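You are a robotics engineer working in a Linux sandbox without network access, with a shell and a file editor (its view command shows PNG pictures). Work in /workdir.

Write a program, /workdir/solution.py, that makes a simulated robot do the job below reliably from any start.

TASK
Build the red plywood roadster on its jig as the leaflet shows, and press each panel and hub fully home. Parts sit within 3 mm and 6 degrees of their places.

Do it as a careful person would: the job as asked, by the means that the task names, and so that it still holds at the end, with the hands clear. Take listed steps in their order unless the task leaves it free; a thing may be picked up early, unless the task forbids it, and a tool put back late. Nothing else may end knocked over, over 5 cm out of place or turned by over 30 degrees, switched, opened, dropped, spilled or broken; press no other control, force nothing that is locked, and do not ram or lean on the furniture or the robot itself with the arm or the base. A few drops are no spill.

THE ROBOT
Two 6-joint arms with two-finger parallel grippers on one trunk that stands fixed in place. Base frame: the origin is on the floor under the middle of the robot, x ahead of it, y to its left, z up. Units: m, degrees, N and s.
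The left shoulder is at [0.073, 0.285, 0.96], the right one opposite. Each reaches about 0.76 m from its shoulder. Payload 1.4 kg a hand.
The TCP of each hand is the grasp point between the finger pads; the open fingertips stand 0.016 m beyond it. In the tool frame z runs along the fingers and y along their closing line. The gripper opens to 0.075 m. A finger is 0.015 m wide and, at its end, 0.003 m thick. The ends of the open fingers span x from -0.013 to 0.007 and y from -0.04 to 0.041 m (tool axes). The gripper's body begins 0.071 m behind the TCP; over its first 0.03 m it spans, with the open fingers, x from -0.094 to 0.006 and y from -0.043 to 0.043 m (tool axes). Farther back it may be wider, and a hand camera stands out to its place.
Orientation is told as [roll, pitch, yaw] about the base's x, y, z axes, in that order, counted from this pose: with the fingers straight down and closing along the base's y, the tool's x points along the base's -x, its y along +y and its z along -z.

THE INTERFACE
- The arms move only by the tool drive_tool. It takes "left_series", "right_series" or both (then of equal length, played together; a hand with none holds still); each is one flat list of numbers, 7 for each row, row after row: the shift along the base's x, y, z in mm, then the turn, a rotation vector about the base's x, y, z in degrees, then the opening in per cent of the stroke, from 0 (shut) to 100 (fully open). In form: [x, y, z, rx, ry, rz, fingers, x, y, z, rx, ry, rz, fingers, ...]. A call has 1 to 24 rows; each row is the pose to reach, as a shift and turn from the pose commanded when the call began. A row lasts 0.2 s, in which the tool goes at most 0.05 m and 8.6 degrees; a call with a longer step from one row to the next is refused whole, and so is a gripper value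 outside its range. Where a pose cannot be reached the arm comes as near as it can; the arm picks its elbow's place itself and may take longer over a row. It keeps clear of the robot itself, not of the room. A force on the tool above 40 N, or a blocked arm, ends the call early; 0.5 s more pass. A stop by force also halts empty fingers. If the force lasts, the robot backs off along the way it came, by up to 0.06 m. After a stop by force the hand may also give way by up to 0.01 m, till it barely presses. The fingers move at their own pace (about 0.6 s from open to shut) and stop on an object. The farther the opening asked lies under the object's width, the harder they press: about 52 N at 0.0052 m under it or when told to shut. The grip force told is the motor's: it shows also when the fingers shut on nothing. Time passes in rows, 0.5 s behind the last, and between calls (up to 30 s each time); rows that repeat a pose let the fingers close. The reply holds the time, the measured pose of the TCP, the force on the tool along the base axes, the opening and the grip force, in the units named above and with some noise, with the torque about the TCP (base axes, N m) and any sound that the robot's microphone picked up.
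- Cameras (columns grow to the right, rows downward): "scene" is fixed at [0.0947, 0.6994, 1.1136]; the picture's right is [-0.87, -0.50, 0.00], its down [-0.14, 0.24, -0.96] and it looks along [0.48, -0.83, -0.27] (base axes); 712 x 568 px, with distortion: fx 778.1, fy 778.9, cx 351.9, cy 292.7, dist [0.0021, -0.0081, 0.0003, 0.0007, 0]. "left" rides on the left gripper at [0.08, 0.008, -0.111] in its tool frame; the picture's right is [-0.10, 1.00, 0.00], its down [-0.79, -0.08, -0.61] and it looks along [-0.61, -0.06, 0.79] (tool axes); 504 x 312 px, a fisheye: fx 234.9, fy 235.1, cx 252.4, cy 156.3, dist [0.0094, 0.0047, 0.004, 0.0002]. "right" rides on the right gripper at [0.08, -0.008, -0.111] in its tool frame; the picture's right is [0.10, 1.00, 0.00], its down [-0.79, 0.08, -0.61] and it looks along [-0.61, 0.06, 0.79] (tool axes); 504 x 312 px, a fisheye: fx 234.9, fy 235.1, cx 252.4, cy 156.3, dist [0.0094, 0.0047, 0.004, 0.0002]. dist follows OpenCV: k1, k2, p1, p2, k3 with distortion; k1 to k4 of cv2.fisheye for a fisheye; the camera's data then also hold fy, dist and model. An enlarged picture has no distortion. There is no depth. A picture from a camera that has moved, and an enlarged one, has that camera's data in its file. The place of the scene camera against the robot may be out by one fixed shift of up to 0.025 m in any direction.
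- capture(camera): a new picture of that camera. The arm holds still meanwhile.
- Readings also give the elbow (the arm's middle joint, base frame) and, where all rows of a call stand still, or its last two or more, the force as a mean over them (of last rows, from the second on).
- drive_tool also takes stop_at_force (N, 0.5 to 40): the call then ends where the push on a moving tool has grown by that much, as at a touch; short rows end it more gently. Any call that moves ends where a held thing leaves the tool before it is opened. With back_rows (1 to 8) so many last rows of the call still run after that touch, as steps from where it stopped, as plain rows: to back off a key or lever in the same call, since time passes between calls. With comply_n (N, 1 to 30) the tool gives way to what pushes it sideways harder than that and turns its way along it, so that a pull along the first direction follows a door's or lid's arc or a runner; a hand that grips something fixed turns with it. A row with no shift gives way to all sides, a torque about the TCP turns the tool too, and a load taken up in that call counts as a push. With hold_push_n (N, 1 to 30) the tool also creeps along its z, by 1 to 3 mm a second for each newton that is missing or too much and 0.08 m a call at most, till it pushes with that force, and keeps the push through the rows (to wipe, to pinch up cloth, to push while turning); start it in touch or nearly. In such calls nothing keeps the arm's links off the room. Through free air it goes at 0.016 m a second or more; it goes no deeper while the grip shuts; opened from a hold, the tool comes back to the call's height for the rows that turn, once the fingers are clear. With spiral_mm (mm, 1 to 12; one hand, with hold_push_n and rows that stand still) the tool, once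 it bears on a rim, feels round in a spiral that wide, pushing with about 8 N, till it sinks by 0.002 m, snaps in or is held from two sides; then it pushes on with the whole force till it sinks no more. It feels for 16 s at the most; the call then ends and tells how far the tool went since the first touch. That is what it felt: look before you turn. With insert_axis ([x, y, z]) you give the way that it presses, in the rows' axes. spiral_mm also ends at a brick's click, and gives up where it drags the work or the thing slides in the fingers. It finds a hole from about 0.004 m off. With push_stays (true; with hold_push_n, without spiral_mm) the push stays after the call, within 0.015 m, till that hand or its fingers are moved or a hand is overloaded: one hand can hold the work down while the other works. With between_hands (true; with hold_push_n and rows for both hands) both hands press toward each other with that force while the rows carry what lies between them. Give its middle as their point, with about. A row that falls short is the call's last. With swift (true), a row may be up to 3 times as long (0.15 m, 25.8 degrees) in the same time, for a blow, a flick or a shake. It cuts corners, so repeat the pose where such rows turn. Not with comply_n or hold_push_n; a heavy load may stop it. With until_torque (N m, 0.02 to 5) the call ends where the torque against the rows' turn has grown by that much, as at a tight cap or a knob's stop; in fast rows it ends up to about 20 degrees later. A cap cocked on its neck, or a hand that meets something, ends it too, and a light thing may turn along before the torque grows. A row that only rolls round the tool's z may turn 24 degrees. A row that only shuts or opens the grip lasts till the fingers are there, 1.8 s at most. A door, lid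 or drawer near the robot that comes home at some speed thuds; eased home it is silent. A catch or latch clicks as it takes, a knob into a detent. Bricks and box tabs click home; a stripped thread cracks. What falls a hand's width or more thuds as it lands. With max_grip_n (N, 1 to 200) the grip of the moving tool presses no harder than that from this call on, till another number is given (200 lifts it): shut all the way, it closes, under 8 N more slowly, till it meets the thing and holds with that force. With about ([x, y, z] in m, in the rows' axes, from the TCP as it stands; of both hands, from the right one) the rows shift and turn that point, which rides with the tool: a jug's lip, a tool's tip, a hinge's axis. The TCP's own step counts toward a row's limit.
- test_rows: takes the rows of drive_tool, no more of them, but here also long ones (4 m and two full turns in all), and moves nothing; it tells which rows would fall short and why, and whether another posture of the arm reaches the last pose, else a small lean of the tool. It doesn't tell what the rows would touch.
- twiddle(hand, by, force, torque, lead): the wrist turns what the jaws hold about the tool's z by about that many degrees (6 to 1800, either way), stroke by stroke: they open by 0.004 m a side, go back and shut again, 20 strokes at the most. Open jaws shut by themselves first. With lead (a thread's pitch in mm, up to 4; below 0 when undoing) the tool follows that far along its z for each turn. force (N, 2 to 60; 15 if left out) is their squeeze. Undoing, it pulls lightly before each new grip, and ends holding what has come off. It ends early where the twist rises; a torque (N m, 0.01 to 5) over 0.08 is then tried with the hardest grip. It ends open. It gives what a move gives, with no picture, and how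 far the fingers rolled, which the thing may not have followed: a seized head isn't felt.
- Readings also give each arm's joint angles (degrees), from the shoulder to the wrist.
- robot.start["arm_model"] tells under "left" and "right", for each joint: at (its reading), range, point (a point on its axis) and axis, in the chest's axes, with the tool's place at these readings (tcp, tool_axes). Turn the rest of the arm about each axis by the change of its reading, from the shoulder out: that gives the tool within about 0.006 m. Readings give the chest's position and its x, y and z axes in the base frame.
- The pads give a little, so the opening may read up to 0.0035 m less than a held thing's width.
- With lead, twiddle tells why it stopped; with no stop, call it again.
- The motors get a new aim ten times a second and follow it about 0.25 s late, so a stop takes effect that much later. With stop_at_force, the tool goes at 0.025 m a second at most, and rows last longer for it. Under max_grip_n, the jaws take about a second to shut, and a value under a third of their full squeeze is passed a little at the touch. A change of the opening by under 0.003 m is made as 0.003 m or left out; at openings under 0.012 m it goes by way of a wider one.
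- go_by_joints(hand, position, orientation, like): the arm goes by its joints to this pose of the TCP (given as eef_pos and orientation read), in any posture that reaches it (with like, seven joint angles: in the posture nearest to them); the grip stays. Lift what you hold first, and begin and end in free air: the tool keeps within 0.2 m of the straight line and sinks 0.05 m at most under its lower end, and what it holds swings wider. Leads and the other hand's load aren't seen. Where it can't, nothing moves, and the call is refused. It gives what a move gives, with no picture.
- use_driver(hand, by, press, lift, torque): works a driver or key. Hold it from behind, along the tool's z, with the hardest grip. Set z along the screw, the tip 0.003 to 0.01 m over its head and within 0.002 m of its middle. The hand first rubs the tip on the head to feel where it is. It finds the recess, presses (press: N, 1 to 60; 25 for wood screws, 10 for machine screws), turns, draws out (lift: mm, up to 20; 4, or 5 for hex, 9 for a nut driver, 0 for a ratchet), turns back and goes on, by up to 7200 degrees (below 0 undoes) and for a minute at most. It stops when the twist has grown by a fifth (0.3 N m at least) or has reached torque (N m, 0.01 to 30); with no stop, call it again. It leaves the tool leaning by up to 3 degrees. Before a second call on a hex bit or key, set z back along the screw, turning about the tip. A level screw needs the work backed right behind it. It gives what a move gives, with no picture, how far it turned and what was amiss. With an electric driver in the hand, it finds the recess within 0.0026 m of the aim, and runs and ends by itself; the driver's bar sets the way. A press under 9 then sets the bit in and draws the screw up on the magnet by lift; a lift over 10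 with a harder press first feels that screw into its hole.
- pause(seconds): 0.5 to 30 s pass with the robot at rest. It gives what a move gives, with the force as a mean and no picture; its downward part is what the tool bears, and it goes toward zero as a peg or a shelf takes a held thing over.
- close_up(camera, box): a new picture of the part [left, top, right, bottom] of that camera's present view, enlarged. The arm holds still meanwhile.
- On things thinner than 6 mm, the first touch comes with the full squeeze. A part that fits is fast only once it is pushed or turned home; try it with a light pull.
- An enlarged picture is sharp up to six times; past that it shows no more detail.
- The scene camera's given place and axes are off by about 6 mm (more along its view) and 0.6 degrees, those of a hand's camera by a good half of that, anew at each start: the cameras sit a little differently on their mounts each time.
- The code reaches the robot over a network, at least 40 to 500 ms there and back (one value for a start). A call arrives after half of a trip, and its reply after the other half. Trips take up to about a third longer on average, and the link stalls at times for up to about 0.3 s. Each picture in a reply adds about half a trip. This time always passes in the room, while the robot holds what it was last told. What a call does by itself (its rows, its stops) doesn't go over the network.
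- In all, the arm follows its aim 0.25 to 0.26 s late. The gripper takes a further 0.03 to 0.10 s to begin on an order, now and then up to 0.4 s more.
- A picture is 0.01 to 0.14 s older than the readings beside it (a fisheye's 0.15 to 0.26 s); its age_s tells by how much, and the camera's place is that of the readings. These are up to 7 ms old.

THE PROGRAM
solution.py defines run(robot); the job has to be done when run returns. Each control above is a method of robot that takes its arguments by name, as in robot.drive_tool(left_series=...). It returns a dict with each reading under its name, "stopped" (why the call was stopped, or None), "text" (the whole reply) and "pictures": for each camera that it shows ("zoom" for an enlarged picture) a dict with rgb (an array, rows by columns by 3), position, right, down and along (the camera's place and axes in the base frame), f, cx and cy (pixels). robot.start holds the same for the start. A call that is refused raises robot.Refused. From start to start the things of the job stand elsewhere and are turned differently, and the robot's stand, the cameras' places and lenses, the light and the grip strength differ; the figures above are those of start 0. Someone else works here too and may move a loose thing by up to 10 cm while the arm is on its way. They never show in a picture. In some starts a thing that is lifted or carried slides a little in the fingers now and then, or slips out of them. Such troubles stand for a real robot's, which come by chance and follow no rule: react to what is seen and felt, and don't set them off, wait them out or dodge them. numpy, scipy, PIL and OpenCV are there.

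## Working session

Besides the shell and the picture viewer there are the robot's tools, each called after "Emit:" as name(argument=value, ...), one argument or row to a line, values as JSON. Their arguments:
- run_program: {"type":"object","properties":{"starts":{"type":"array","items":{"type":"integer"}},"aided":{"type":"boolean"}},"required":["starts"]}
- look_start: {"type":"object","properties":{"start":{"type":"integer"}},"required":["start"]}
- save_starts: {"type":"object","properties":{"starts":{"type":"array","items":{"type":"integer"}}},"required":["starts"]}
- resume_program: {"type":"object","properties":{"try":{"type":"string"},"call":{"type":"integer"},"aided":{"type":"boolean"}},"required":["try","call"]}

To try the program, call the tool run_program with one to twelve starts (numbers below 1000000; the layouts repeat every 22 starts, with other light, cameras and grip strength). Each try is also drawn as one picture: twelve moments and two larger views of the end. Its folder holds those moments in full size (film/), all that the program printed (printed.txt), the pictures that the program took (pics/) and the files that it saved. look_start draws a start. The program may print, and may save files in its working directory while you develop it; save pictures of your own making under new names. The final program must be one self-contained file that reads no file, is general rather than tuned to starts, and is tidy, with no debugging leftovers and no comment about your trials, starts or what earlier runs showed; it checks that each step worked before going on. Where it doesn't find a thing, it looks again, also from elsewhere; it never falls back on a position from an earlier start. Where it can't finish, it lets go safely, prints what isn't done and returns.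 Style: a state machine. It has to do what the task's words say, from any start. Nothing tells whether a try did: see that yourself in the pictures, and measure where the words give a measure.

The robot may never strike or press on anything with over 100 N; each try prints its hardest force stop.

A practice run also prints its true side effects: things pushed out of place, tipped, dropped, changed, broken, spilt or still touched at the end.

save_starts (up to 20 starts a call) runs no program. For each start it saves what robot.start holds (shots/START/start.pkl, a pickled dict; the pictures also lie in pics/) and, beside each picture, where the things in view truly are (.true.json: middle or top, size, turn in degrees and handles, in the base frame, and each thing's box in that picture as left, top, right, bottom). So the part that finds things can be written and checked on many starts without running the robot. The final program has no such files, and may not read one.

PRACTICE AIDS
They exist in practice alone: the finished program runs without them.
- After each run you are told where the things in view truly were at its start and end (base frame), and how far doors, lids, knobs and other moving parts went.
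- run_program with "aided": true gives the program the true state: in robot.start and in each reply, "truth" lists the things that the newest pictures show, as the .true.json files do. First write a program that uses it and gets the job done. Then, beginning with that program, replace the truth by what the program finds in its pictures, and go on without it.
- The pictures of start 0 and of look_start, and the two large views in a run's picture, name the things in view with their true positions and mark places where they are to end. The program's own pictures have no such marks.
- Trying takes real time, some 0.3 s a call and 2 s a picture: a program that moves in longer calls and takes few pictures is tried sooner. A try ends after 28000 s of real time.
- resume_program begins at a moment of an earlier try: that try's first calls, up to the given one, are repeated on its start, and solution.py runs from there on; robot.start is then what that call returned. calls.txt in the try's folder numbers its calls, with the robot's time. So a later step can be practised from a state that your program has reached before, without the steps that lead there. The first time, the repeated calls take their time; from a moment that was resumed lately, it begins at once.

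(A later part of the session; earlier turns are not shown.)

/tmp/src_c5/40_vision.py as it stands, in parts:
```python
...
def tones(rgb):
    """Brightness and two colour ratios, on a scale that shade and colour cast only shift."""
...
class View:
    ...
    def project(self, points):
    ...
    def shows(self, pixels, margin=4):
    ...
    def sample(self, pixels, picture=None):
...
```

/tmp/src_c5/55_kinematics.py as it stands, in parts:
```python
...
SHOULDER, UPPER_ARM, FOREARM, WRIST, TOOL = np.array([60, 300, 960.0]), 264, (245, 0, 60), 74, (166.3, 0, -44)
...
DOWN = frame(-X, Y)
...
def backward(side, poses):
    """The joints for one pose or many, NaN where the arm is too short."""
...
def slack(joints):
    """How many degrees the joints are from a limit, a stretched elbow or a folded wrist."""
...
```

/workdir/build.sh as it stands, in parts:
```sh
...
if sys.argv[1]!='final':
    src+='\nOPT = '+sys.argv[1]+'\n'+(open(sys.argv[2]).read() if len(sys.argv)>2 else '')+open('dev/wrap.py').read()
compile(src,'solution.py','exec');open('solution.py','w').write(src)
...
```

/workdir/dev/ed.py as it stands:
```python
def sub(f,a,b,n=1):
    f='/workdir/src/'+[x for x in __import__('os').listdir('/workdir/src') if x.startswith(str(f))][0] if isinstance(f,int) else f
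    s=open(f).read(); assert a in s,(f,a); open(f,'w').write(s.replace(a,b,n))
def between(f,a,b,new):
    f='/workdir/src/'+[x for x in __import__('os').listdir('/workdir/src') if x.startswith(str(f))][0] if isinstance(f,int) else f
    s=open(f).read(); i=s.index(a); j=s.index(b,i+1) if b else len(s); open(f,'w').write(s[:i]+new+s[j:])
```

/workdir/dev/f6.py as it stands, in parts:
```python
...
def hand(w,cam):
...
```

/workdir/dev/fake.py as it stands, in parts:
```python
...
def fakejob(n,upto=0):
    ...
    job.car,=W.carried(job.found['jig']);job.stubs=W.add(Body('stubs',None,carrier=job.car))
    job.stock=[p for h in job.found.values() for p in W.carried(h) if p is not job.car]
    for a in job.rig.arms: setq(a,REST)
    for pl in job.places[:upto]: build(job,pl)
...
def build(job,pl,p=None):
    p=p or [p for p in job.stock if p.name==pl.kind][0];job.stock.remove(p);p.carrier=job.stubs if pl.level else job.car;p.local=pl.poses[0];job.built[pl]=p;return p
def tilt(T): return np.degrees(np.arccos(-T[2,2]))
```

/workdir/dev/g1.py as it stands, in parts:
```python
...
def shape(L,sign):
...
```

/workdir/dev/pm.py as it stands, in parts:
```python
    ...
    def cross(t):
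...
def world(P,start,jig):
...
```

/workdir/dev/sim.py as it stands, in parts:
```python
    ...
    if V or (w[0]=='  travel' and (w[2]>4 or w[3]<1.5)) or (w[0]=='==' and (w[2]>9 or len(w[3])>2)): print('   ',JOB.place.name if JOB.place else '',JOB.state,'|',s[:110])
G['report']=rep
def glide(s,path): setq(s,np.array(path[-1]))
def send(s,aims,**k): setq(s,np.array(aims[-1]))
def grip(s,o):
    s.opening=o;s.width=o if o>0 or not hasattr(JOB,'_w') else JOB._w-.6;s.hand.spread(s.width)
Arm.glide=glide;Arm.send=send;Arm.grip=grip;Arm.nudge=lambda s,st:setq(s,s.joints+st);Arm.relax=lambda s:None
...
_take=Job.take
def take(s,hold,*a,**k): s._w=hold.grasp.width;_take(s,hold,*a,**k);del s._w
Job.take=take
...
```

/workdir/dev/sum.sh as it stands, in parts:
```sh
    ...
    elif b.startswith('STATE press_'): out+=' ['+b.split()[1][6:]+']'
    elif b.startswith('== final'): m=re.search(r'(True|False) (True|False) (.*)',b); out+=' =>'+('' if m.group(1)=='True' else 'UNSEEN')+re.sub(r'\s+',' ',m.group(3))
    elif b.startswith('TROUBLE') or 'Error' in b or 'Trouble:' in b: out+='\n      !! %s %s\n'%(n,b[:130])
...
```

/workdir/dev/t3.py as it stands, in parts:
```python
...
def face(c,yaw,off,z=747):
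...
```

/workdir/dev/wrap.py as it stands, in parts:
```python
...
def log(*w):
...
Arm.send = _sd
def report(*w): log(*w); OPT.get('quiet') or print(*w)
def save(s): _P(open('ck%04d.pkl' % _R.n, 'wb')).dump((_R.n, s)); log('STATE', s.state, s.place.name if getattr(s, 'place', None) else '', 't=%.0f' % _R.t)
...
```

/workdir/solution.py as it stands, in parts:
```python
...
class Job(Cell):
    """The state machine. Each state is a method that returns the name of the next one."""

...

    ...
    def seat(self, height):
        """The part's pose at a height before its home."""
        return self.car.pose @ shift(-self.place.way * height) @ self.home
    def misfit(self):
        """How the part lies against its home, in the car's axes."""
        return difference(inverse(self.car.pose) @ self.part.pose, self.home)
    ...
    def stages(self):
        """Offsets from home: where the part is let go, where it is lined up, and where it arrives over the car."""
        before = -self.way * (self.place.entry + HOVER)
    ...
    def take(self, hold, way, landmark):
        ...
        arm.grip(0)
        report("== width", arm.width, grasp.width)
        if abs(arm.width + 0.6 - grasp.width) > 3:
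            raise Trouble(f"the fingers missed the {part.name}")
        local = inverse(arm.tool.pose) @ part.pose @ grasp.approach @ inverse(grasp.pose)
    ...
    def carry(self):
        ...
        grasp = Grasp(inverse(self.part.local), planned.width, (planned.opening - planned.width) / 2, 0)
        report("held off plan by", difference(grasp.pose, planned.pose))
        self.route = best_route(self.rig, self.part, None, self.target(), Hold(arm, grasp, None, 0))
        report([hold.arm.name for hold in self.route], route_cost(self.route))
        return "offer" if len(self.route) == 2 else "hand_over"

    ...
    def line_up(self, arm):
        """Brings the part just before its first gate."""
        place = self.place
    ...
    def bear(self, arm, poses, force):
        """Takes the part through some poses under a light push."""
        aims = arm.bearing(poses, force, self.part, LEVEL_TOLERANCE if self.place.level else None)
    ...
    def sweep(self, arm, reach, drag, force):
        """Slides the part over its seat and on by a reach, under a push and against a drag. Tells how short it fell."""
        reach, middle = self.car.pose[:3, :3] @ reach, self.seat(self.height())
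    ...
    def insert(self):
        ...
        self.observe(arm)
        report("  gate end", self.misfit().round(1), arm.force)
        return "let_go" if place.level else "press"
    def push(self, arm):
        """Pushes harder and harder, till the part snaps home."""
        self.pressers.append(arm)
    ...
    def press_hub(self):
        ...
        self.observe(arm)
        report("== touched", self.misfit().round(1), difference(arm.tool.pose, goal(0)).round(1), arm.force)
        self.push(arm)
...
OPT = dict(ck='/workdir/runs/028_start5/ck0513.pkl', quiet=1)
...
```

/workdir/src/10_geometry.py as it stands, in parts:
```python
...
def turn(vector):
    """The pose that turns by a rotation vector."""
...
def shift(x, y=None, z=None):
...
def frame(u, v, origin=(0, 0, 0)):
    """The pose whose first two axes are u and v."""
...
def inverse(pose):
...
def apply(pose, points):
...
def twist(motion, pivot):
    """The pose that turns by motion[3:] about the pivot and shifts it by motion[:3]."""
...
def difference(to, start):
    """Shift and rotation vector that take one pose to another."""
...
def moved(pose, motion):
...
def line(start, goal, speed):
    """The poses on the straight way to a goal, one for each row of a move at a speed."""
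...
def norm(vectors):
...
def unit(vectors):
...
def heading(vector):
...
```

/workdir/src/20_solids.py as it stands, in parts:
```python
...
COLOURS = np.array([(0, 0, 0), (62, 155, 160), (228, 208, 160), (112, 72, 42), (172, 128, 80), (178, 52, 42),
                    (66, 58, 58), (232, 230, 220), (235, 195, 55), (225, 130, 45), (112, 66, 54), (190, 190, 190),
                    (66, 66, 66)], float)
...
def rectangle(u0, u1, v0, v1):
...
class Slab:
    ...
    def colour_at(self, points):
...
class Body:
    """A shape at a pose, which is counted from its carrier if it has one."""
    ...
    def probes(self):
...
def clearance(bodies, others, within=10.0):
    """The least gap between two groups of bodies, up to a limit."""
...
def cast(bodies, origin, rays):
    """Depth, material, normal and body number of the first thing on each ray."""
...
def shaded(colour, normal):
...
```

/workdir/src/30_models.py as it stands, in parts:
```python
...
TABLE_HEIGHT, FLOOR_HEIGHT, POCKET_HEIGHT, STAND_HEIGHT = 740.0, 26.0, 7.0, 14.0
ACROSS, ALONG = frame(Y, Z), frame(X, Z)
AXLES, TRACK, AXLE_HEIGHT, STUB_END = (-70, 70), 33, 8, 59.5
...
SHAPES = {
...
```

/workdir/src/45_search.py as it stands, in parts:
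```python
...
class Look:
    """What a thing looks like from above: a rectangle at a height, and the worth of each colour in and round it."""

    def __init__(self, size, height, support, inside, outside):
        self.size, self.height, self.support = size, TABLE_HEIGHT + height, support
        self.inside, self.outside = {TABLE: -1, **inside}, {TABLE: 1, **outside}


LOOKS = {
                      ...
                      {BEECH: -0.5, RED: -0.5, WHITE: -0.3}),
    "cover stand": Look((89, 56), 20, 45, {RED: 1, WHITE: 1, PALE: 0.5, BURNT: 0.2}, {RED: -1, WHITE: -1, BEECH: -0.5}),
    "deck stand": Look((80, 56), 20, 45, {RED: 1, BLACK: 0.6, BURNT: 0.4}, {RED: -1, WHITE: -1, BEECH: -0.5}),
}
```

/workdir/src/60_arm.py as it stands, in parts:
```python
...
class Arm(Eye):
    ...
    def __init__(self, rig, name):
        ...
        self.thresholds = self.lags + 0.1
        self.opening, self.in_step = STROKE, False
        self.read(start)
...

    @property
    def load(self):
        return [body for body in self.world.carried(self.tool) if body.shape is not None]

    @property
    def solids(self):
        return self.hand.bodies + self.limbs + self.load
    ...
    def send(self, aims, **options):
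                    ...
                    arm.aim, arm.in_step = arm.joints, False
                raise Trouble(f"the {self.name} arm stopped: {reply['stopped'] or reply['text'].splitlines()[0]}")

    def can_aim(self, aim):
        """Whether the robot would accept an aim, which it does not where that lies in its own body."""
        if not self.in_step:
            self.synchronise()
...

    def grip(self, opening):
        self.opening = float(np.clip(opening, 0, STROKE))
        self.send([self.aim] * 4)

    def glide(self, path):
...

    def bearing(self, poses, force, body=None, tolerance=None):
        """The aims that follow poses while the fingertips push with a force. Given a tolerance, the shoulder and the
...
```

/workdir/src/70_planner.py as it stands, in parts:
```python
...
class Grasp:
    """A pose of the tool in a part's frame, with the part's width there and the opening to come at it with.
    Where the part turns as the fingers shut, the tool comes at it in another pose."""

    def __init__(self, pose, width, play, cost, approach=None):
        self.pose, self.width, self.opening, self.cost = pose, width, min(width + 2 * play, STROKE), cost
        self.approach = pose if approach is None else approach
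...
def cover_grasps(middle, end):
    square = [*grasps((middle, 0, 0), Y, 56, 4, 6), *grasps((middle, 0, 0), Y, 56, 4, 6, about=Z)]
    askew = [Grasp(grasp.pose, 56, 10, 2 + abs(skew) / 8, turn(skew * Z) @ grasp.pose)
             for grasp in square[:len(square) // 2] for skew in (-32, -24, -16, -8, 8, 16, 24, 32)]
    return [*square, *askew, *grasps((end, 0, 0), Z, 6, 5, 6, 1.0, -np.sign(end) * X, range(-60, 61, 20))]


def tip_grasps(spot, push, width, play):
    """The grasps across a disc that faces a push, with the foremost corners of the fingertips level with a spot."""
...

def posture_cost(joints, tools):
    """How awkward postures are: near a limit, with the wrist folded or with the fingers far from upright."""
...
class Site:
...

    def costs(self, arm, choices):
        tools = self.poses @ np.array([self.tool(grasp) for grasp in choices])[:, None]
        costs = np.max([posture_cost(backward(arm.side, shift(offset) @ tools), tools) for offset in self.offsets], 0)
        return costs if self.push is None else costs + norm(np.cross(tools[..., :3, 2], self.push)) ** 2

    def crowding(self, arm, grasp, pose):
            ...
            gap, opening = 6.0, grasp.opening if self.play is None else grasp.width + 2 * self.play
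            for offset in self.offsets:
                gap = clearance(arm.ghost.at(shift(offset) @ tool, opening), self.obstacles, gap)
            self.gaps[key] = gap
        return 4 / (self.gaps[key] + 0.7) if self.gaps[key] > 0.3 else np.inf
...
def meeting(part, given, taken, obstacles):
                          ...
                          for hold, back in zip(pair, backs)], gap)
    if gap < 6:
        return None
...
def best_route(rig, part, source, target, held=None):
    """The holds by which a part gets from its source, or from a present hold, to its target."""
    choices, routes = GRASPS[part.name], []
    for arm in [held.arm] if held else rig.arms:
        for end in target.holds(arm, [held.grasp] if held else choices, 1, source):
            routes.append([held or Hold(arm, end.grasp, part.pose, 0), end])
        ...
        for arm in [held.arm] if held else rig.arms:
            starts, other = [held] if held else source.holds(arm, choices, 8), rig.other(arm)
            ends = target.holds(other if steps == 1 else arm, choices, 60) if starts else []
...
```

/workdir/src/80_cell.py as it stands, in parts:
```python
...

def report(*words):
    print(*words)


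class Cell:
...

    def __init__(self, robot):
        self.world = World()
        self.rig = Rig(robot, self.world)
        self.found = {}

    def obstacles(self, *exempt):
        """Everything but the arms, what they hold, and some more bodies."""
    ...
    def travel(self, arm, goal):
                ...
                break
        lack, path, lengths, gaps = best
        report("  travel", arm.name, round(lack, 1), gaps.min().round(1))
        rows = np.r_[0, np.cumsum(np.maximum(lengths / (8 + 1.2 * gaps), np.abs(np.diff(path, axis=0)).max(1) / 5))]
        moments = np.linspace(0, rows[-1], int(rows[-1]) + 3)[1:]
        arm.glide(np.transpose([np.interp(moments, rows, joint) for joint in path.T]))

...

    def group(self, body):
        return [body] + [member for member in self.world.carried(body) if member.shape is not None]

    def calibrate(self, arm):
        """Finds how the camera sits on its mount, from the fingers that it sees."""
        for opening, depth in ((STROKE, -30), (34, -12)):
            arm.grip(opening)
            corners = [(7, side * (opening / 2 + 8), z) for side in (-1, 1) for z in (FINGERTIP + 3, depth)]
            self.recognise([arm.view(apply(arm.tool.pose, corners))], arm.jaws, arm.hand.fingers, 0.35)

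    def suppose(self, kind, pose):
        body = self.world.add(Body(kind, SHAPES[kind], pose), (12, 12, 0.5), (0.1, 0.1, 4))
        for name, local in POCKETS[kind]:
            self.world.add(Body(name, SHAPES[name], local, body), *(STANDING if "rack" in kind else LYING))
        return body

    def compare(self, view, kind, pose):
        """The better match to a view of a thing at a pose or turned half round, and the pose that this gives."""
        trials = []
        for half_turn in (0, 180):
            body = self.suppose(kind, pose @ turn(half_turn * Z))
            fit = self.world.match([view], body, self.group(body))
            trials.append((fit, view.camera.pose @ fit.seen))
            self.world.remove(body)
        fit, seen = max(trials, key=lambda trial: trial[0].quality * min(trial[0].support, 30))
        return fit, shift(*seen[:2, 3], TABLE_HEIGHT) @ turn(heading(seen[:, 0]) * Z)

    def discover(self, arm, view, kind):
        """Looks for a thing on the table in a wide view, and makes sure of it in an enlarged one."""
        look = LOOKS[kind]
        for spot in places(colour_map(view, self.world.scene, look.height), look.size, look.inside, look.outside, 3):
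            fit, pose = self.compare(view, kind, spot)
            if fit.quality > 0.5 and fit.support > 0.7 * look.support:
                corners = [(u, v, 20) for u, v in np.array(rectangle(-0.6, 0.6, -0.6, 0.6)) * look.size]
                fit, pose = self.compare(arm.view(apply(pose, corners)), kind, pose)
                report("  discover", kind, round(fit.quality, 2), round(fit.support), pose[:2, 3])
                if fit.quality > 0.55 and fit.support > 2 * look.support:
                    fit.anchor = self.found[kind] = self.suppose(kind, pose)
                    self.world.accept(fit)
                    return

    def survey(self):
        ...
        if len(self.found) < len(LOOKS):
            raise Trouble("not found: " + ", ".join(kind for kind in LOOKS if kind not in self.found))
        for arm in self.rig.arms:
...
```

```bash
cd /workdir && cp -r src src.c6 && cat > src/47_stray.py <<'E'
class Clues:
    """How much each pixel of a view speaks for each colour, rather than for what is known to lie there."""

    def __init__(self, view, scene):
        self.view, self.origin, self.stride = view, view.camera.pose[:3, 3], 1 if view.bend is not None else 2
        pixels = np.stack(np.meshgrid(*(np.arange(0.0, length, self.stride) for length in view.size)), -1)
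        self.rays = view.rays(pixels.reshape(-1, 2)).reshape(*pixels.shape[:2], 3)
        depth, colour, normal, _ = cast(scene, self.origin, self.rays.reshape(-1, 3))
        self.depth = depth.reshape(pixels.shape[:2])
        seen, known = tones(view.sample(pixels)), tones(shaded(colour, normal)).reshape(self.rays.shape)
        cloth = view.shows(pixels) & (seen[..., 1] < -0.35)
        top = cv2.fillConvexPoly(np.zeros(cloth.shape, np.uint8), cv2.convexHull(np.argwhere(cloth)[:, ::-1]), 1) > 0
        valid = top & ~np.isin(colour, (NOTHING, HAND)).reshape(top.shape)
        seen -= np.median((seen - known)[valid], 0)
        stress = (0.5, 1, 1)
        odd = np.min([norm((seen - np.roll(known, step, (0, 1))) * stress)
                      for step in itertools.product((-2, 0, 2), repeat=2)], 0)
        unlike = norm((seen[:, :, None] - tones(0.92 * COLOURS)) * stress)
        self.worth = np.clip((odd[..., None] - unlike) / 0.25, -1, 1) * valid[..., None]

    def spots(self, colour, count, random):
        """Random points over the surfaces where a colour shows that does not belong there."""
        odds = np.maximum(cv2.blur(self.worth[..., colour], (5, 5)), 0).ravel() ** 3 + 1e-12
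        chosen = random.choice(odds.size, count, p=odds / odds.sum())
        depths = np.minimum(self.depth.ravel()[chosen], 2000) - 3 - random.exponential(10, count)
        return self.origin + self.rays.reshape(-1, 3)[chosen] * depths[:, None]

    def score(self, points, colours, normals):
        """How well coloured points on some planes fit the view."""
        cells = np.clip(np.round(self.view.project(points) / self.stride), 0, np.array(self.depth.shape[::-1]) - 1)
        columns, rows = np.moveaxis(cells.astype(int), -1, 0)
        rays = points - self.origin
        shown = norm(rays) < self.depth[rows, columns] + 4
        facing = np.abs(np.sum(unit(rays[:, 0]) * normals, 1))
        return np.mean(self.worth[rows, columns, colours] * shown, 1) * (facing + 0.15)


def stray_poses(clues, shape, count):
    """The likeliest poses of a part that lies anywhere and anyhow, by hill climbing from many guesses."""
    random, slab = np.random.default_rng(0), shape.slabs[0]
    points = random.uniform(slab.low, slab.high, (260, 3)) * (1, 1, 0)
    colours = slab.colour_at(points[:, :2])
    middle = (slab.low + slab.high) / 2
    points, colours = (points - middle)[colours > 0][:130], colours[colours > 0][:130]

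    def scores(spots, turns):
        axes = turns.as_matrix()
        placed = spots[:, None] + points @ axes.transpose(0, 2, 1)
        lowest = placed[..., 2].min(1) - TABLE_HEIGHT - slab.half
        fit = sum(clue.score(placed, colours, axes[..., 2]) for clue in clues)
        return fit - np.maximum(0.002 * lowest, -0.1 * lowest) - (spots[:, 0] > LEAFLET_X)

    spots = np.vstack([clue.spots(slab.face, 1500, random) for clue in clues])
    tilts = random.uniform(-90, 90, len(spots)).clip(0) + random.choice((0, 180), len(spots))
    yaws = random.uniform(0, 360, (2, len(spots)))
    turns = Rotation.from_euler("zxz", np.c_[yaws[0], tilts, yaws[1]], degrees=True)
    best = np.argsort(-scores(spots, turns))[:120]
    for size in np.geomspace(1, 0.05, 22):
        spots, turns = np.repeat(spots[best], 12, 0), turns[np.repeat(best, 12)]
        steps = size * random.normal(size=(len(spots), 6)) * (random.random((len(spots), 6)) < 0.5)
        steps[::12] = 0
        spots, turns = spots + 0.35 * shape.radius * steps[:, :3], Rotation.from_rotvec(0.5 * steps[:, 3:]) * turns
        values = scores(spots, turns)
        best = np.arange(0, len(spots), 12) + values.reshape(-1, 12).argmax(1)
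        best = best[np.argsort(-values[best])][:int(30 + 90 * size)]
    found = []
    for index in best[values[best] > 0.2]:
        pose = frame(*turns[index].as_matrix().T[:2], spots[index]) @ shift(-middle) @ inverse(slab.pose)
        if all(norm(difference(pose, other) * (1, 1, 1, 0.4, 0.4, 0.4)) > 12 for other in found):
            found.append(pose)
    return found[:count]
E
python3 - <<'E'
import sys; sys.path.insert(0,'dev')
from ed import *
sub(30,'ACROSS, ALONG =','LEAFLET_X = 730.0\nACROSS, ALONG =')
sub(45,'''    """What a thing looks like from above: a rectangle at a height, and the worth of each colour in and round it."""

    def __init__(self, size, height, support, inside, outside):
        self.size, self.height, self.support = size, TABLE_HEIGHT + height, support
''','''    """What a thing looks like from above: a rectangle at a height, and the worth of each colour in and round it.
    A match counts from some support and quality on."""

    def __init__(self, size, height, support, inside, outside, quality=0.58):
        self.size, self.height, self.support, self.quality = size, TABLE_HEIGHT + height, support, quality
''')
between(45,'    "cover stand": Look',None,'''    "cover stand": Look((89, 56), 20, 45, {RED: 1, WHITE: 1, PALE: 0.5, BURNT: 0.2},
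                        {RED: -1, WHITE: -1, BEECH: -0.5}, 0.7),
    "deck stand": Look((80, 56), 20, 45, {RED: 1, BLACK: 0.6, BURNT: 0.4}, {RED: -1, WHITE: -1, BEECH: -0.5}, 0.7),
}
''')
# arm
sub(60,'''    def grip(self, opening):
        self.opening = float(np.clip(opening, 0, STROKE))
        self.send([self.aim] * 4)
''','''    def grip(self, opening, force=200):
        self.opening = float(np.clip(opening, 0, STROKE))
        self.send([self.aim] * (4 if force > 50 else 7), max_grip_n=force)
''')
sub(60,'''                raise Trouble(f"the {self.name} arm stopped: {reply['stopped'] or reply['text'].splitlines()[0]}")
''','''                raise Trouble(f"the {self.name} arm stopped: {reply['stopped'] or reply['text'].splitlines()[0]}")
        for arm in self.rig.arms:
            if arm.load and arm.empty:
                raise Trouble(f"the {arm.load[0].name} has slipped out of the fingers")
''')
sub(60,'''    @property
    def solids(self):''','''    @property
    def empty(self):
        return self.width < 2

    @property
    def solids(self):''')
sub(60,'self.opening, self.in_step = STROKE, False','self.opening, self.in_step, self.way_out = STROKE, False, []')
sub(60,'''    def bearing(self''','''    def leave(self):
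        """Goes back into free air by the way that was noted on coming."""
        while self.way_out:
            offset = self.way_out.pop(0)
            self.withdraw(offset, 25 + norm(offset))

    def bearing(self''')
# planner
between(70,'def tip_grasps','def posture_cost','''def tip_grasps(spot, axis, width, play, toward, cost=0.0):
    """The grasps that close along an axis, with the foremost corners of the fingertips as far toward as a spot."""
    corners = np.array([(5.5, 0, FINGERTIP), (7, 0, FINGERTIP - 1.5), (-4, 0, FINGERTIP), (-7, 0, FINGERTIP - 1.5)])
    for lean, sign in itertools.product(range(-70, 71, 10), (1, -1)):
        pose = frame(np.cross(sign * axis, apply(turn(lean * axis), toward)), sign * axis, spot)
        yield Grasp(pose @ shift(-corners[np.argmax(apply(pose, corners) @ toward)]), width, play, cost)


def flat_grasps(normal, spans, skews=(0,)):
    """The grasps on the edges of a part that lies on either face. Each span is a spot, an axis and a width."""
    for (spot, axis, width), sign, skew in itertools.product(spans, (1, -1), skews):
        swing = twist(np.r_[0, 0, 0, skew * normal], np.array(spot))
        for grasp in tip_grasps(spot + 1.6 * sign * normal, axis, width, 0, sign * normal):
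            yield Grasp(grasp.pose, width, 5 + abs(skew) / 3, abs(skew) / 5, swing @ grasp.pose)


def diameters(width):
    return [((0, 0, 0), apply(turn(angle * Y), X), width) for angle in range(0, 180, 15)]


GRASPS = {
    "side": side_grasps(),
    "wall": panel_grasps(15),
    "radiator": panel_grasps(10),
    "tailboard": panel_grasps(6),
    "windscreen": [*grasps((0, 0, 73), Y, 67.5, 3, 6), *grasps((0, 0, 80), X, 6, 4, 6, 0.5, angles=range(-60, 61, 15))],
    "engine cover": cover_grasps(2, -38) + list(grasps((-22, 0, 0), Y, 54.5, 3.5, 6)),
    "rear deck": cover_grasps(-1, 33) + list(grasps((12, 0, 0), Y, 56, 3.5, 6)),
    "wheel": list(rim_grasps(21, 5, range(-55, 56, 5))),
    "hub": list(rim_grasps(9.5, 3.5, range(-60, 61, 5))),
}
HUB_PRESSING = [grasp for spot, axis, width in diameters(26) for way in (Y, -Y)
                for grasp in tip_grasps(1.2 * way, axis, width, 5, way)]
SKEWS = (-30, -15, 0, 15, 30)
STRAY_GRASPS = {
    "side": list(flat_grasps(Y, [((x, 0, 18), Z, 36) for x in (-88, -52, 58, 85)] + [((15, 0, 14), Z, 28)], SKEWS)),
    **{kind: list(flat_grasps(X, [((0, 0, 23.5), Z, 57), ((0, 0, 48.5), Y, 2 * tab)], SKEWS))
       for kind, tab in (("wall", 15), ("radiator", 10), ("tailboard", 6))},
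    "windscreen": list(flat_grasps(X, [((0, 0, 23.5), Z, 57), ((0, 0, 80), Z, 8), ((0, 0, 73), Y, 67.5)], SKEWS)),
    **{kind: list(flat_grasps(Z, [((0, 0, 0), Y, 56)], SKEWS)) for kind in ("engine cover", "rear deck")},
    "wheel": list(flat_grasps(Y, diameters(56))),
    "hub": list(flat_grasps(Y, diameters(26))),
}


def square_to(axes, offset):
    """What is left of an offset across some axes."""
    return offset - axes * (axes @ offset)[..., None]


''')
sub(70,'''square = [*grasps((middle, 0, 0), Y, 56, 4, 6), *grasps((middle, 0, 0), Y, 56, 4, 6, about=Z)]''','''square = [grasp for about in (-Z, Z) for grasp in grasps((middle, 0, 0), Y, 56, 4, 6, 1.5, about)]''')
sub(70,'2 + abs(skew) / 8','3.5 + abs(skew) / 8')
sub(70,'Z, 6, 5, 6, 1.0, -np.sign(end)','Z, 6, 5, 6, 2.0, -np.sign(end)')
sub(70,'''    def costs(self, arm, choices):
        tools = self.poses @ np.array([self.tool(grasp) for grasp in choices])[:, None]
        costs = np.max([posture_cost(backward(arm.side, shift(offset) @ tools), tools) for offset in self.offsets], 0)
''','''    def stations(self, tools):
        """The tool at each offset. Open fingers come square to their closing line."""
        for offset in self.offsets:
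            station = tools.copy()
            station[..., :3, 3] += square_to(tools[..., :3, 1], offset) if self.play is None else offset
            yield station

    def costs(self, arm, choices):
        tools = self.poses @ np.array([self.tool(grasp) for grasp in choices])[:, None]
        costs = np.max([posture_cost(backward(arm.side, station), tools) for station in self.stations(tools)], 0)
''')
sub(70,'''            for offset in self.offsets:
                gap = clearance(arm.ghost.at(shift(offset) @ tool, opening), self.obstacles, gap)
''','''            for station in self.stations(tool):
                gap = clearance(arm.ghost.at(station, opening), self.obstacles, gap)
''')
sub(70,'''    choices, routes = GRASPS[part.name], []
    for arm in [held.arm] if held else rig.arms:''','''    choices, routes = GRASPS[part.name], []
    takings = choices + STRAY_GRASPS[part.name] if part.carrier.name == "table" else choices
    for arm in [held.arm] if held else rig.arms:''')
sub(70,'source.holds(arm, choices, 8)','source.holds(arm, takings, 8)')
sub(70,'    if gap < 6:','    if gap < 4:')
# cell
between(80,'    def __init__(self, robot):','    def obstacles','''    def __init__(self, robot):
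        self.world = World()
        self.rig = Rig(robot, self.world)
        self.found, self.contents, self.calibrated = {}, dict(POCKETS), []

''')
sub(80,'''        lack, path, lengths, gaps = best
''','''        lack, path, lengths, gaps = best
        if lack > 15 and min(np.abs(end - REST).max() for end in (arm.joints, goal)) > 4:
            self.rest(arm)
            return self.travel(arm, goal)
''')
between(80,'    def group(self',None,'''    def group(self, body):
        return [body] + [member for member in self.world.carried(body) if member.shape is not None]

    def follow(self, view, body):
        """Matches a body with what it carries to a view; where that fails, once more on the guess that it has moved."""
        fit = self.recognise([view], body, self.group(body))
        if not fit.good and fit.support >= 25:
            known = self.world.covariance.copy()
            if body.carrier is None:
                self.world.blur(body, (8, 8, 0), (0, 0, 5))
            elif body.carrier.name == "tool":
                self.world.shake(body, body.carrier.pose @ shift(PINCH), (3, 0.1, 3), (1.5, 9, 1.5))
            else:
                self.world.blur(body, 2, 3)
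            fit = self.recognise([view], body, self.group(body), max(0.57, fit.quality + 0.1))
            if not fit.good:
                self.world.covariance = known
        return fit.good

    def calibrate(self, arm):
        """Finds how the camera sits on its mount, from the fingers that it sees."""
        for opening, depth in ((STROKE, -30), (34, -12)):
            arm.grip(opening)
            corners = [(7, side * (opening / 2 + 8), z) for side in (-1, 1) for z in (FINGERTIP + 3, depth)]
            self.recognise([arm.view(apply(arm.tool.pose, corners))], arm.jaws, arm.hand.fingers, 0.35)
        self.calibrated.append(arm)

    def suppose(self, kind, pose):
        body = self.world.add(Body(kind, SHAPES[kind], pose), (12, 12, 0.5), (0.1, 0.1, 4))
        for name, local in self.contents[kind]:
            self.world.add(Body(name, SHAPES[name], local, body), *(STANDING if "rack" in kind else LYING))
        return body

    def mislay(self, holder):
        """Forgets where a rack or stand is, but not what is in it."""
        self.contents[holder.name] = [(part.name, part.usual) for part in self.world.carried(holder)]
        self.world.remove(self.found.pop(holder.name))

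    def compare(self, view, kind, pose):
        """The better match to a view of a thing at a pose or turned half round, and the pose that this gives."""
        trials = []
        for half_turn in (0, 180):
            body = self.suppose(kind, pose @ turn(half_turn * Z))
            fit = self.world.match([view], body, self.group(body))
            trials.append((fit, view.camera.pose @ fit.seen))
            self.world.remove(body)
        fit, seen = max(trials, key=lambda trial: trial[0].quality * min(trial[0].support, 30))
        return fit, shift(*seen[:2, 3], TABLE_HEIGHT) @ turn(heading(seen[:, 0]) * Z)

    def discover(self, arm, view, kind):
        """Looks for a thing on the table in a wide view, and makes sure of it in an enlarged one."""
        look = LOOKS[kind]
        support = look.support * (len(self.contents[kind]) + 1) / (len(POCKETS[kind]) + 1)
        for spot in places(colour_map(view, self.world.scene, look.height), look.size, look.inside, look.outside, 3):
            fit, pose = self.compare(view, kind, spot)
            if fit.quality > 0.5 and fit.support > 0.7 * support:
                corners = [(u, v, 20) for u, v in np.array(rectangle(-0.6, 0.6, -0.6, 0.6)) * look.size]
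                fit, pose = self.compare(arm.view(apply(pose, corners)), kind, pose)
                note("  discover", kind, round(fit.quality, 2), round(fit.support), pose[:2, 3])
                if fit.quality > look.quality and fit.support > 1.3 * support:
                    fit.anchor = self.found[kind] = self.suppose(kind, pose)
                    self.world.accept(fit)
                    return

    def look_out(self, arm, outlook):
        """Takes a wide view of the table from an outlook, and brings what is known up to date with it."""
        x, y, z, tilt = outlook
        self.travel(arm, arm.joints_for(shift(x, y * arm.side, z) @ turn(-tilt * Y) @ DOWN))
        arm.grip(12)
        view = arm.view()
        for body in self.found.values():
            self.recognise([view], body, self.group(body), 0.55)
        return view

    def missing(self):
        return [kind for kind in LOOKS if kind not in self.found and self.contents[kind]]

    def look_round(self):
        """Finds the jig, the racks and the stands that are missing, from as many outlooks as it takes."""
        for outlook, arm in itertools.product(OUTLOOKS, self.rig.arms[::-1]):
            if self.missing() or arm not in self.calibrated:
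                view = self.look_out(arm, outlook)
                for kind in self.missing():
                    if kind == "jig" or "jig" in self.found:
                        self.discover(arm, view, kind)
                if arm not in self.calibrated:
                    self.calibrate(arm)
        for arm in self.rig.arms:
            self.rest(arm)
        for body in self.found.values():
            points = np.vstack([member.probes for member in self.group(body)])
            self.recognise([self.rig.overseer.view(widened(points, 12))], body, self.group(body), 0.55)

    def confirm(self, part, poses):
        """Tries poses of a part, which lie near each other, against enlarged views, and keeps the best if it fits."""
        points = widened(np.vstack([apply(pose, part.shape.probes) for pose in poses]), 10)
        eyes = sorted(self.rig.arms, key=lambda arm: norm(arm.tool.pose[:3, 3] - points.mean(0))) + [self.rig.overseer]
        views = [eye.view(points) for eye in eyes if eye.lens.shows(eye.lens.project(points.mean(0)), 15)]
        known, trials = [body.local for body in self.world.bodies], []
        linkages, covariance = [arm.linkage.offsets for arm in self.rig.arms], self.world.covariance.copy()
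        for pose in poses + [None]:
            if pose is None:
                worth, pose = max(trials, key=lambda trial: trial[0])
                if worth < 0.5:
                    return False
            self.world.put(part, self.world.table, pose, 3, 6)
            fits = [self.recognise([view], part) for view in views * 2][len(views):]
            weights = [min(fit.support, 60) for fit in fits]
            trials.append((np.dot(weights, [fit.quality for fit in fits]) / (sum(weights) + 6), part.pose))
            note("  confirm", trials[-1][0], part.pose[:3, 3], part.pose[2, :3])
            if len(trials) <= len(poses):
                for body, local in zip(self.world.bodies, known):
                    body.local = local
                for arm, offsets in zip(self.rig.arms, linkages):
                    arm.linkage.offsets = offsets
                self.world.covariance = covariance.copy()
        return True

    def seek(self, part, guesses):
        """Looks for a part that has got lost: where it is guessed to be, and then all over the table."""
        self.world.put(part, self.world.table, shift(0, 0, -1000))
        for outlook in OUTLOOKS:
            views = [self.look_out(arm, outlook) for arm in self.rig.arms] + [self.rig.overseer.view()]
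            clues = [Clues(view, self.world.scene) for view in views]
            poses = stray_poses(clues, part.shape, 8)
            groups = []
            for pose in poses:
                middle = apply(pose, part.shape.middle)
                near = [group for group in groups if norm(apply(group[0], part.shape.middle) - middle) < 40]
                near[0].append(pose) if near else groups.append([pose])
            if any(self.confirm(part, group) for group in groups[:2] + [[guess] for guess in guesses]):
                return True
        return False
''')
sub(80,'''def report(*words):
    print(*words)
''','''def note(*words):
    pass


def widened(points, margin):
    return np.vstack([points + sign * margin * axis for sign in (-1, 1) for axis in (X, Y, Z)])
''')
sub(80,'report("  travel"','note("  travel"')
E
cat > src/90_job.py <<'E'
# --------------------------------------------------------------------------------------------------------------- job

HOVER, LIFT, PATIENCE = 4.0, 45.0, 7
PUSHES, LIGHT_GRIP = (14, 20, 26, 32, 39, 46), 7
LEVEL_TOLERANCE = spread((0.5, 1.5, 0.7), (2.5, 1.0, 2.5))


class Job(Cell):
    """The state machine. Each state is a method that returns the name of the next one."""

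    def __init__(self, robot):
        super().__init__(robot)
        self.state, self.places, self.built = "survey", leaflet(), {}
        self.car = self.stubs = self.place = self.part = self.route = self.home = None
        self.setbacks, self.pressers = 0, []

    def run(self):
        while self.state:
            self.step()

    def step(self):
        try:
            self.state = getattr(self, self.state)()
        except (Trouble, ValueError, cv2.error) as trouble:
            print(f"Setback in {self.state}: {trouble}")
            self.setbacks += 1
            endings = {"give_up": "finish", "finish": "report"}
            self.state = endings.get(self.state, "recover" if self.setbacks <= PATIENCE else "give_up")

    # What is known of the part in hand

    @property
    def arm(self):
        return self.route[0].arm

    @property
    def way(self):
        return self.car.pose[:3, :3] @ self.place.way

    def seat(self, height):
        """The part's pose at a height before its home."""
        return self.car.pose @ shift(-self.place.way * height) @ self.home

    def misfit(self):
        """How the part lies against its home, in the car's axes."""
        return difference(inverse(self.car.pose) @ self.part.pose, self.home)

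    def height(self):
        return -self.misfit()[:3] @ self.place.way

    def choose_home(self, pose):
        self.home = min(self.place.poses, key=lambda home: norm(difference(self.car.pose @ home, pose)))

    def engaged(self):
        """Whether the part has found its slots or its stub."""
        misfit = self.misfit()
        return (self.height() < self.place.entry - 1.5 and norm(square_to(self.place.way, misfit[:3])) < 4
                and norm(misfit[3:]) < 20)

    def stages(self):
        """Offsets from home: where the part is let go, where it is lined up, and where it arrives over the car."""
        before = -self.way * (self.place.entry + HOVER)
        return [-self.way * self.place.loose, before, before + (60 * Z - 6 * self.way if self.place.level else 35 * Z)]

    def source(self, pose, way=-Z, push=None):
        return Site([pose], [0 * way, -20 * way, -LIFT * way], self.obstacles(self.part), push=push)

    def target(self):
        return Site(self.car.pose @ np.array(self.place.poses), self.stages(), self.obstacles(self.part),
                    0 if self.place.kind == "hub" else 3, None if self.place.level else self.way)

    # Looking

    def watch(self, arm, landmarks, points, wide=False):
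        """Looks at the part and the landmarks near it from the hand and from aside. Tells whether the part was seen."""
        seen = False
        for eye, focus in [(arm, None)] * wide + [(self.rig.overseer, points), (arm, points)]:
            view = eye.view(focus and focus())
            seen |= [self.follow(view, body) for body in [*landmarks, self.part]][-1]
        return seen

    def observe(self, wide=False):
        """Looks at the part and the car."""
        arm, part = self.arm, self.part
        self.world.blur(arm.play, 0.8, 0.3)
        self.world.blur(self.car, 0.1, 0.15)
        if part.carrier is arm.tool:
            self.world.shake(part, arm.tool.pose @ shift(PINCH), (0.3, 0.05, 0.3), (0.2, 0.7, 0.2))
        return self.watch(arm, [self.car], lambda: np.vstack([part.probes, apply(self.seat(0), part.shape.probes)]), wide)

    # Handling

    def take(self, hold, way, landmarks, pose, force=200):
        """Brings the open fingers along a way to the part, whose pose a function tells, and shuts them on it."""
        part, arm, grasp = self.part, hold.arm, hold.grasp
        way = square_to((pose() @ grasp.approach)[:3, 1], way)

        def goal(back):
            return shift(-way * back) @ pose() @ grasp.approach

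        arm.grip(grasp.opening)
        self.travel(arm, arm.joints_for(goal(LIFT)))
        if not self.watch(arm, landmarks, lambda: part.probes, True):
            raise Trouble(f"the {part.name} is not where it was")
        arm.way_out = [-20 * way, (20 - LIFT) * way]
        arm.move(goal(20))
        arm.servo(goal(20), spread((4, max(grasp.opening - grasp.width, 6) / 4, 4), (2, 3, 2), arm.tool.pose))
        arm.move(goal(3), speed=30)
        self.watch(arm, landmarks, lambda: widened(apply(goal(0), [PINCH]), 32))
        arm.servo(goal(0), spread((1.3, 1.0, 1.1), (1.5, 2, 1.5), arm.tool.pose))
        arm.grip(0, force)
        note("== width", arm.width, grasp.width, difference(arm.tool.pose, goal(0)))
        if abs(arm.width + 0.8 - grasp.width) > 3:
            raise Trouble(f"the fingers missed the {part.name}")
        local = inverse(arm.tool.pose) @ part.pose @ grasp.approach @ inverse(grasp.pose)
        local = twist(np.r_[0, 0, 0, np.degrees(np.cross(local[:3, :3] @ grasp.pose[:3, 1], Y))], PINCH) @ local
        local = shift(0, -apply(local, grasp.pose[:3, 3])[1], 0) @ local
        self.world.put(part, arm.tool, arm.tool.pose @ local)
        self.world.shake(part, arm.tool.pose @ shift(PINCH), (1.0, 0.2, 1.0), (0.7, 2, 0.7))

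    def line_up(self):
        """Brings the part just before its first gate."""
        place = self.place
        tolerance = spread((0.8, 1.2, 0.8) if place.level else (1, 1, 3), (1.2, 0.9, 0.7 + place.level))
        for _ in range(3):
            if not self.observe():
                raise Trouble(f"the {place.name} is out of sight")
            if self.arm.servo(self.seat(place.entry + HOVER - place.level), tolerance, self.part, 5) == 0:
                break

    def bear(self, poses, force):
        """Takes the part through some poses under a light push."""
        aims = self.arm.bearing(poses, force, self.part, LEVEL_TOLERANCE if self.place.level else None)
        self.arm.send(aims[1:] + aims[-1:] * 2)

    def advance(self, height, force):
        self.bear(line(self.part.pose, self.seat(height), 15), force * self.way)

    def sweep(self, reach, drag, force):
        """Slides the part over its seat and on by a reach, under a push and against a drag. Tells how short it fell."""
        reach, middle = self.car.pose[:3, :3] @ reach, self.seat(self.height())
        end = shift(reach) @ middle
        poses = line(self.part.pose, middle, 8) if norm(difference(middle, self.part.pose)) > 1 else []
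        self.bear([self.part.pose] + poses + line(middle, end, 5), force * self.way + drag * unit(reach))
        return (end - self.part.pose)[:3, 3] @ unit(reach)

    def pass_gate(self, gate, axis):
        level = self.place.level
        if self.height() > gate + 10:
            self.arm.move(self.seat(gate + 4), self.part, 30)
        self.advance(min(self.height(), gate) - 4, 0.01)
        drag = 0.5
        for attempt in range(8):
            self.observe()
            note("  gate", gate, self.misfit().round(1), self.arm.force)
            if self.height() < gate - 2:
                return
            if level and abs(self.misfit()[2]) > 1.4:
                self.arm.move(self.seat(gate + HOVER - 1), self.part, 30)
                self.line_up()
                self.advance(gate - 4, 0.01)
                continue
            sense = -np.sign(self.misfit()[:3] @ axis)
            short = self.sweep(sense * (1.0 + 0.3 * attempt) * axis, drag, 2 - 0.5 * level)
            note("  swept", sense, drag, self.misfit().round(1), self.arm.force)
            self.advance(self.height() - 2, 2.5 - 0.5 * level)
            drag = np.clip(drag + 0.2 * short, 0, 3)
        raise Trouble(f"the {self.place.name} does not go in")

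    def put_down(self, arm):
        """Lays what an arm holds on a free spot of the table."""
        part, obstacles = arm.load[0], self.obstacles()[1:]
        for x, y in itertools.product((340, 400, 460, 520), (300, 400, 200, 480, 100)):
            tool = shift(x, y * arm.side, 0) @ turn(heading((x - SHOULDER[0], arm.side * (y - SHOULDER[1]))) * Z) @ DOWN
            bodies = arm.ghost.at(tool, arm.width) + [Body(part.name, part.shape, part.local, arm.ghost.tool)]
            tool[2, 3] = TABLE_HEIGHT + 2 - min(body.probes[:, 2].min() for body in bodies)
            arm.ghost.at(tool, arm.width)
            if clearance(bodies, obstacles, 25) >= 25 and slack(arm.joints_for(tool)) > 5:
                self.travel(arm, arm.joints_for(shift(LIFT * Z) @ tool))
                arm.move(tool, speed=30)
                self.world.put(part, self.world.table, part.pose, 5, 10)
                arm.grip(arm.width + 14)
                arm.withdraw(LIFT * Z)
                return
        raise Trouble(f"there is no room to put the {part.name} down")

    # The states

    def survey(self):
        self.look_round()
        if self.missing():
            raise Trouble("not found: " + ", ".join(self.missing()))
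        if self.car is None:
            self.car, = self.world.carried(self.found["jig"])
            self.stubs = self.world.add(Body("stubs", None, carrier=self.car))
        return "choose"

    def choose(self):
        """Chooses the next place, the part for it and the way to bring it there. A stray part comes first."""
        place = next((place for place in self.places if place not in self.built), None)
        if place is None:
            return "finish"
        if place is not self.place:
            self.place, self.setbacks = place, 0
        stock = self.world.carried(self.world.table) or [
            part for holder in self.found.values() for part in self.world.carried(holder) if part.name == place.kind]
        options = []
        for self.part in stock:
            route = best_route(self.rig, self.part, self.source(self.part.pose), self.target())
            options.append((route_cost(route), self.part, route))
        cost, self.part, self.route = min(options, key=lambda option: option[0])
        if self.route is None:
            raise Trouble(f"the {place.name} is out of reach")
        note("==", place.name, round(cost, 1), [hold.arm.name for hold in self.route])
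        self.rig.snapped, self.pressers = False, []
        return "pick"

    def pick(self):
        holder = self.part.carrier
        self.rest(self.rig.other(self.arm))
        self.arm.synchronise()
        self.take(self.route[0], -Z, [holder] if holder in self.found.values() else [], lambda: self.part.pose)
        if holder in self.found.values():
            self.world.blur(holder, (5, 5, 0), (0, 0, 2))
        self.arm.way_out = [20 * Z, (LIFT - 20) * Z]
        self.arm.leave()
        return "carry"

    def carry(self):
        """Sees how the part has come to lie in the fingers, and plans the rest of its way from that."""
        arm, part, planned = self.arm, self.part, self.route[0].grasp
        if not self.watch(arm, [], lambda: part.probes):
            raise Trouble(f"the {part.name} is out of sight")
        grasp = Grasp(inverse(part.local), planned.width, (planned.opening - planned.width) / 2, 0, fit=planned.fit)
        note("held off plan by", difference(grasp.pose, planned.pose))
        route = best_route(self.rig, part, None, self.target(), Hold(arm, grasp, None, 0))
        if route is None:
            raise Trouble(f"the {part.name} cannot be brought to its place as it is held")
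        note([hold.arm.name for hold in route], route_cost(route))
        self.route = route
        return "offer" if len(route) == 2 else "hand_over"

    def hand_over(self):
        given, taken = self.route[:2]
        giver, part = given.arm, self.part
        self.rest(taken.arm)
        self.travel(giver, giver.joints_for(taken.pose, part))
        self.world.shake(part, giver.tool.pose @ shift(PINCH), (1, 0.05, 1), (0.3, 2, 0.3))
        self.watch(giver, [], lambda: part.probes)
        self.take(taken, (part.pose @ taken.grasp.pose)[:3, 2], [], lambda: part.pose)
        self.route, taken.arm.way_out = self.route[1:], []
        giver.way_out = [-BACK_OFF * giver.tool.pose[:3, 2]]
        giver.grip(given.grasp.opening)
        giver.leave()
        self.rest(giver)
        return "carry"

    def offer(self):
        arm, place, part = self.arm, self.place, self.part
        self.choose_home(self.route[-1].pose)
        self.rest(self.rig.other(arm))
        self.travel(arm, arm.joints_for(shift(self.stages()[-1]) @ self.seat(0), part))
        self.observe(True)
        arm.way_out = [LIFT * Z]
        arm.move(self.seat(place.entry + HOVER + 1), part)
        self.line_up()
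        return "insert"

    def insert(self):
        arm, place = self.arm, self.place
        arm.way_out = [-self.way * (place.entry + HOVER), LIFT * Z]
        for gate, axis in place.gates:
            if self.height() > gate - 2:
                self.pass_gate(gate, axis)
        if place.kind == "wheel":
            arm.move(self.seat(2), self.part, 20)
        self.advance(self.height() - 3 if place.level else 0, 1.5 if place.level else 2.5)
        self.observe()
        note("  gate end", self.misfit().round(1), arm.force)
        arm.way_out = [LIFT * Z]
        return "let_go" if place.level else "press"

    def press(self):
        """Pushes harder and harder, till the part snaps home."""
        arm, push = self.arm, self.car.pose[:3, :3] @ self.place.push
        self.pressers.append(arm)
        for force in PUSHES[:len(self.pressers) + 3]:
            light, hard = (arm.bearing([arm.tool.pose], amount * push)[0] for amount in (2, force))
            if self.rig.snapped or not arm.can_aim(hard):
                break
            try:
                arm.send([*np.linspace(light, hard, 4), hard, hard, hard, *np.linspace(hard, light, 4)[1:], light])
            except Trouble:
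                if arm.empty:
                    break
            note("== push", force, self.rig.snapped, self.misfit().round(1), arm.width)
        self.world.loosen(self.car, *LYING, 0.3)
        return "let_go"

    def let_go(self):
        arm, part, place = self.arm, self.part, self.place
        dangling = place.kind == "hub" and self.route[0].grasp.fit
        if dangling:
            self.advance(self.height(), 0.7)
        elif not arm.empty:
            arm.relax()
            self.observe()
        self.world.put(part, self.stubs if place.level else self.car,
                       self.seat(0 if self.rig.snapped else max(self.height(), 1)), 0.1, 0.1)
        arm.grip(self.route[0].grasp.width + (4 if dangling else 6))
        if dangling:
            arm.send(arm.bearing(line(arm.tool.pose, shift(14 * Z) @ arm.tool.pose, 20), 0.7 * self.way))
        arm.leave()
        return "check"

    def check(self):
        """Sees whether the part is home, has to be pressed again or has got lost."""
        part, place = self.part, self.place
        self.world.loosen(self.car, *LYING, 0.7)
        if not self.rig.snapped:
            self.world.blur(part, (1, 2, 1) if place.level else 1.5, 5 if place.level else 2)
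        seen = self.observe(True)
        note("== final", place.name, seen, self.rig.snapped, self.misfit().round(1))
        if not self.rig.snapped and not (seen and self.engaged()):
            return "search"
        if self.rig.snapped or place.kind == "wheel" and self.height() < 3:
            self.built[place] = part
            return "choose"
        if len(self.pressers) > 4:
            print(f"The {place.name} does not snap home.")
            return "give_up"
        return "regrasp"

    def regrasp(self):
        """Takes a part that is in its place but not home anew, with a grasp that is chosen for pushing."""
        place, hub = self.place, self.place.kind == "hub"
        site = self.source(self.seat(self.height()), self.way if hub else -Z, None if place.kind == "wheel" else self.way)
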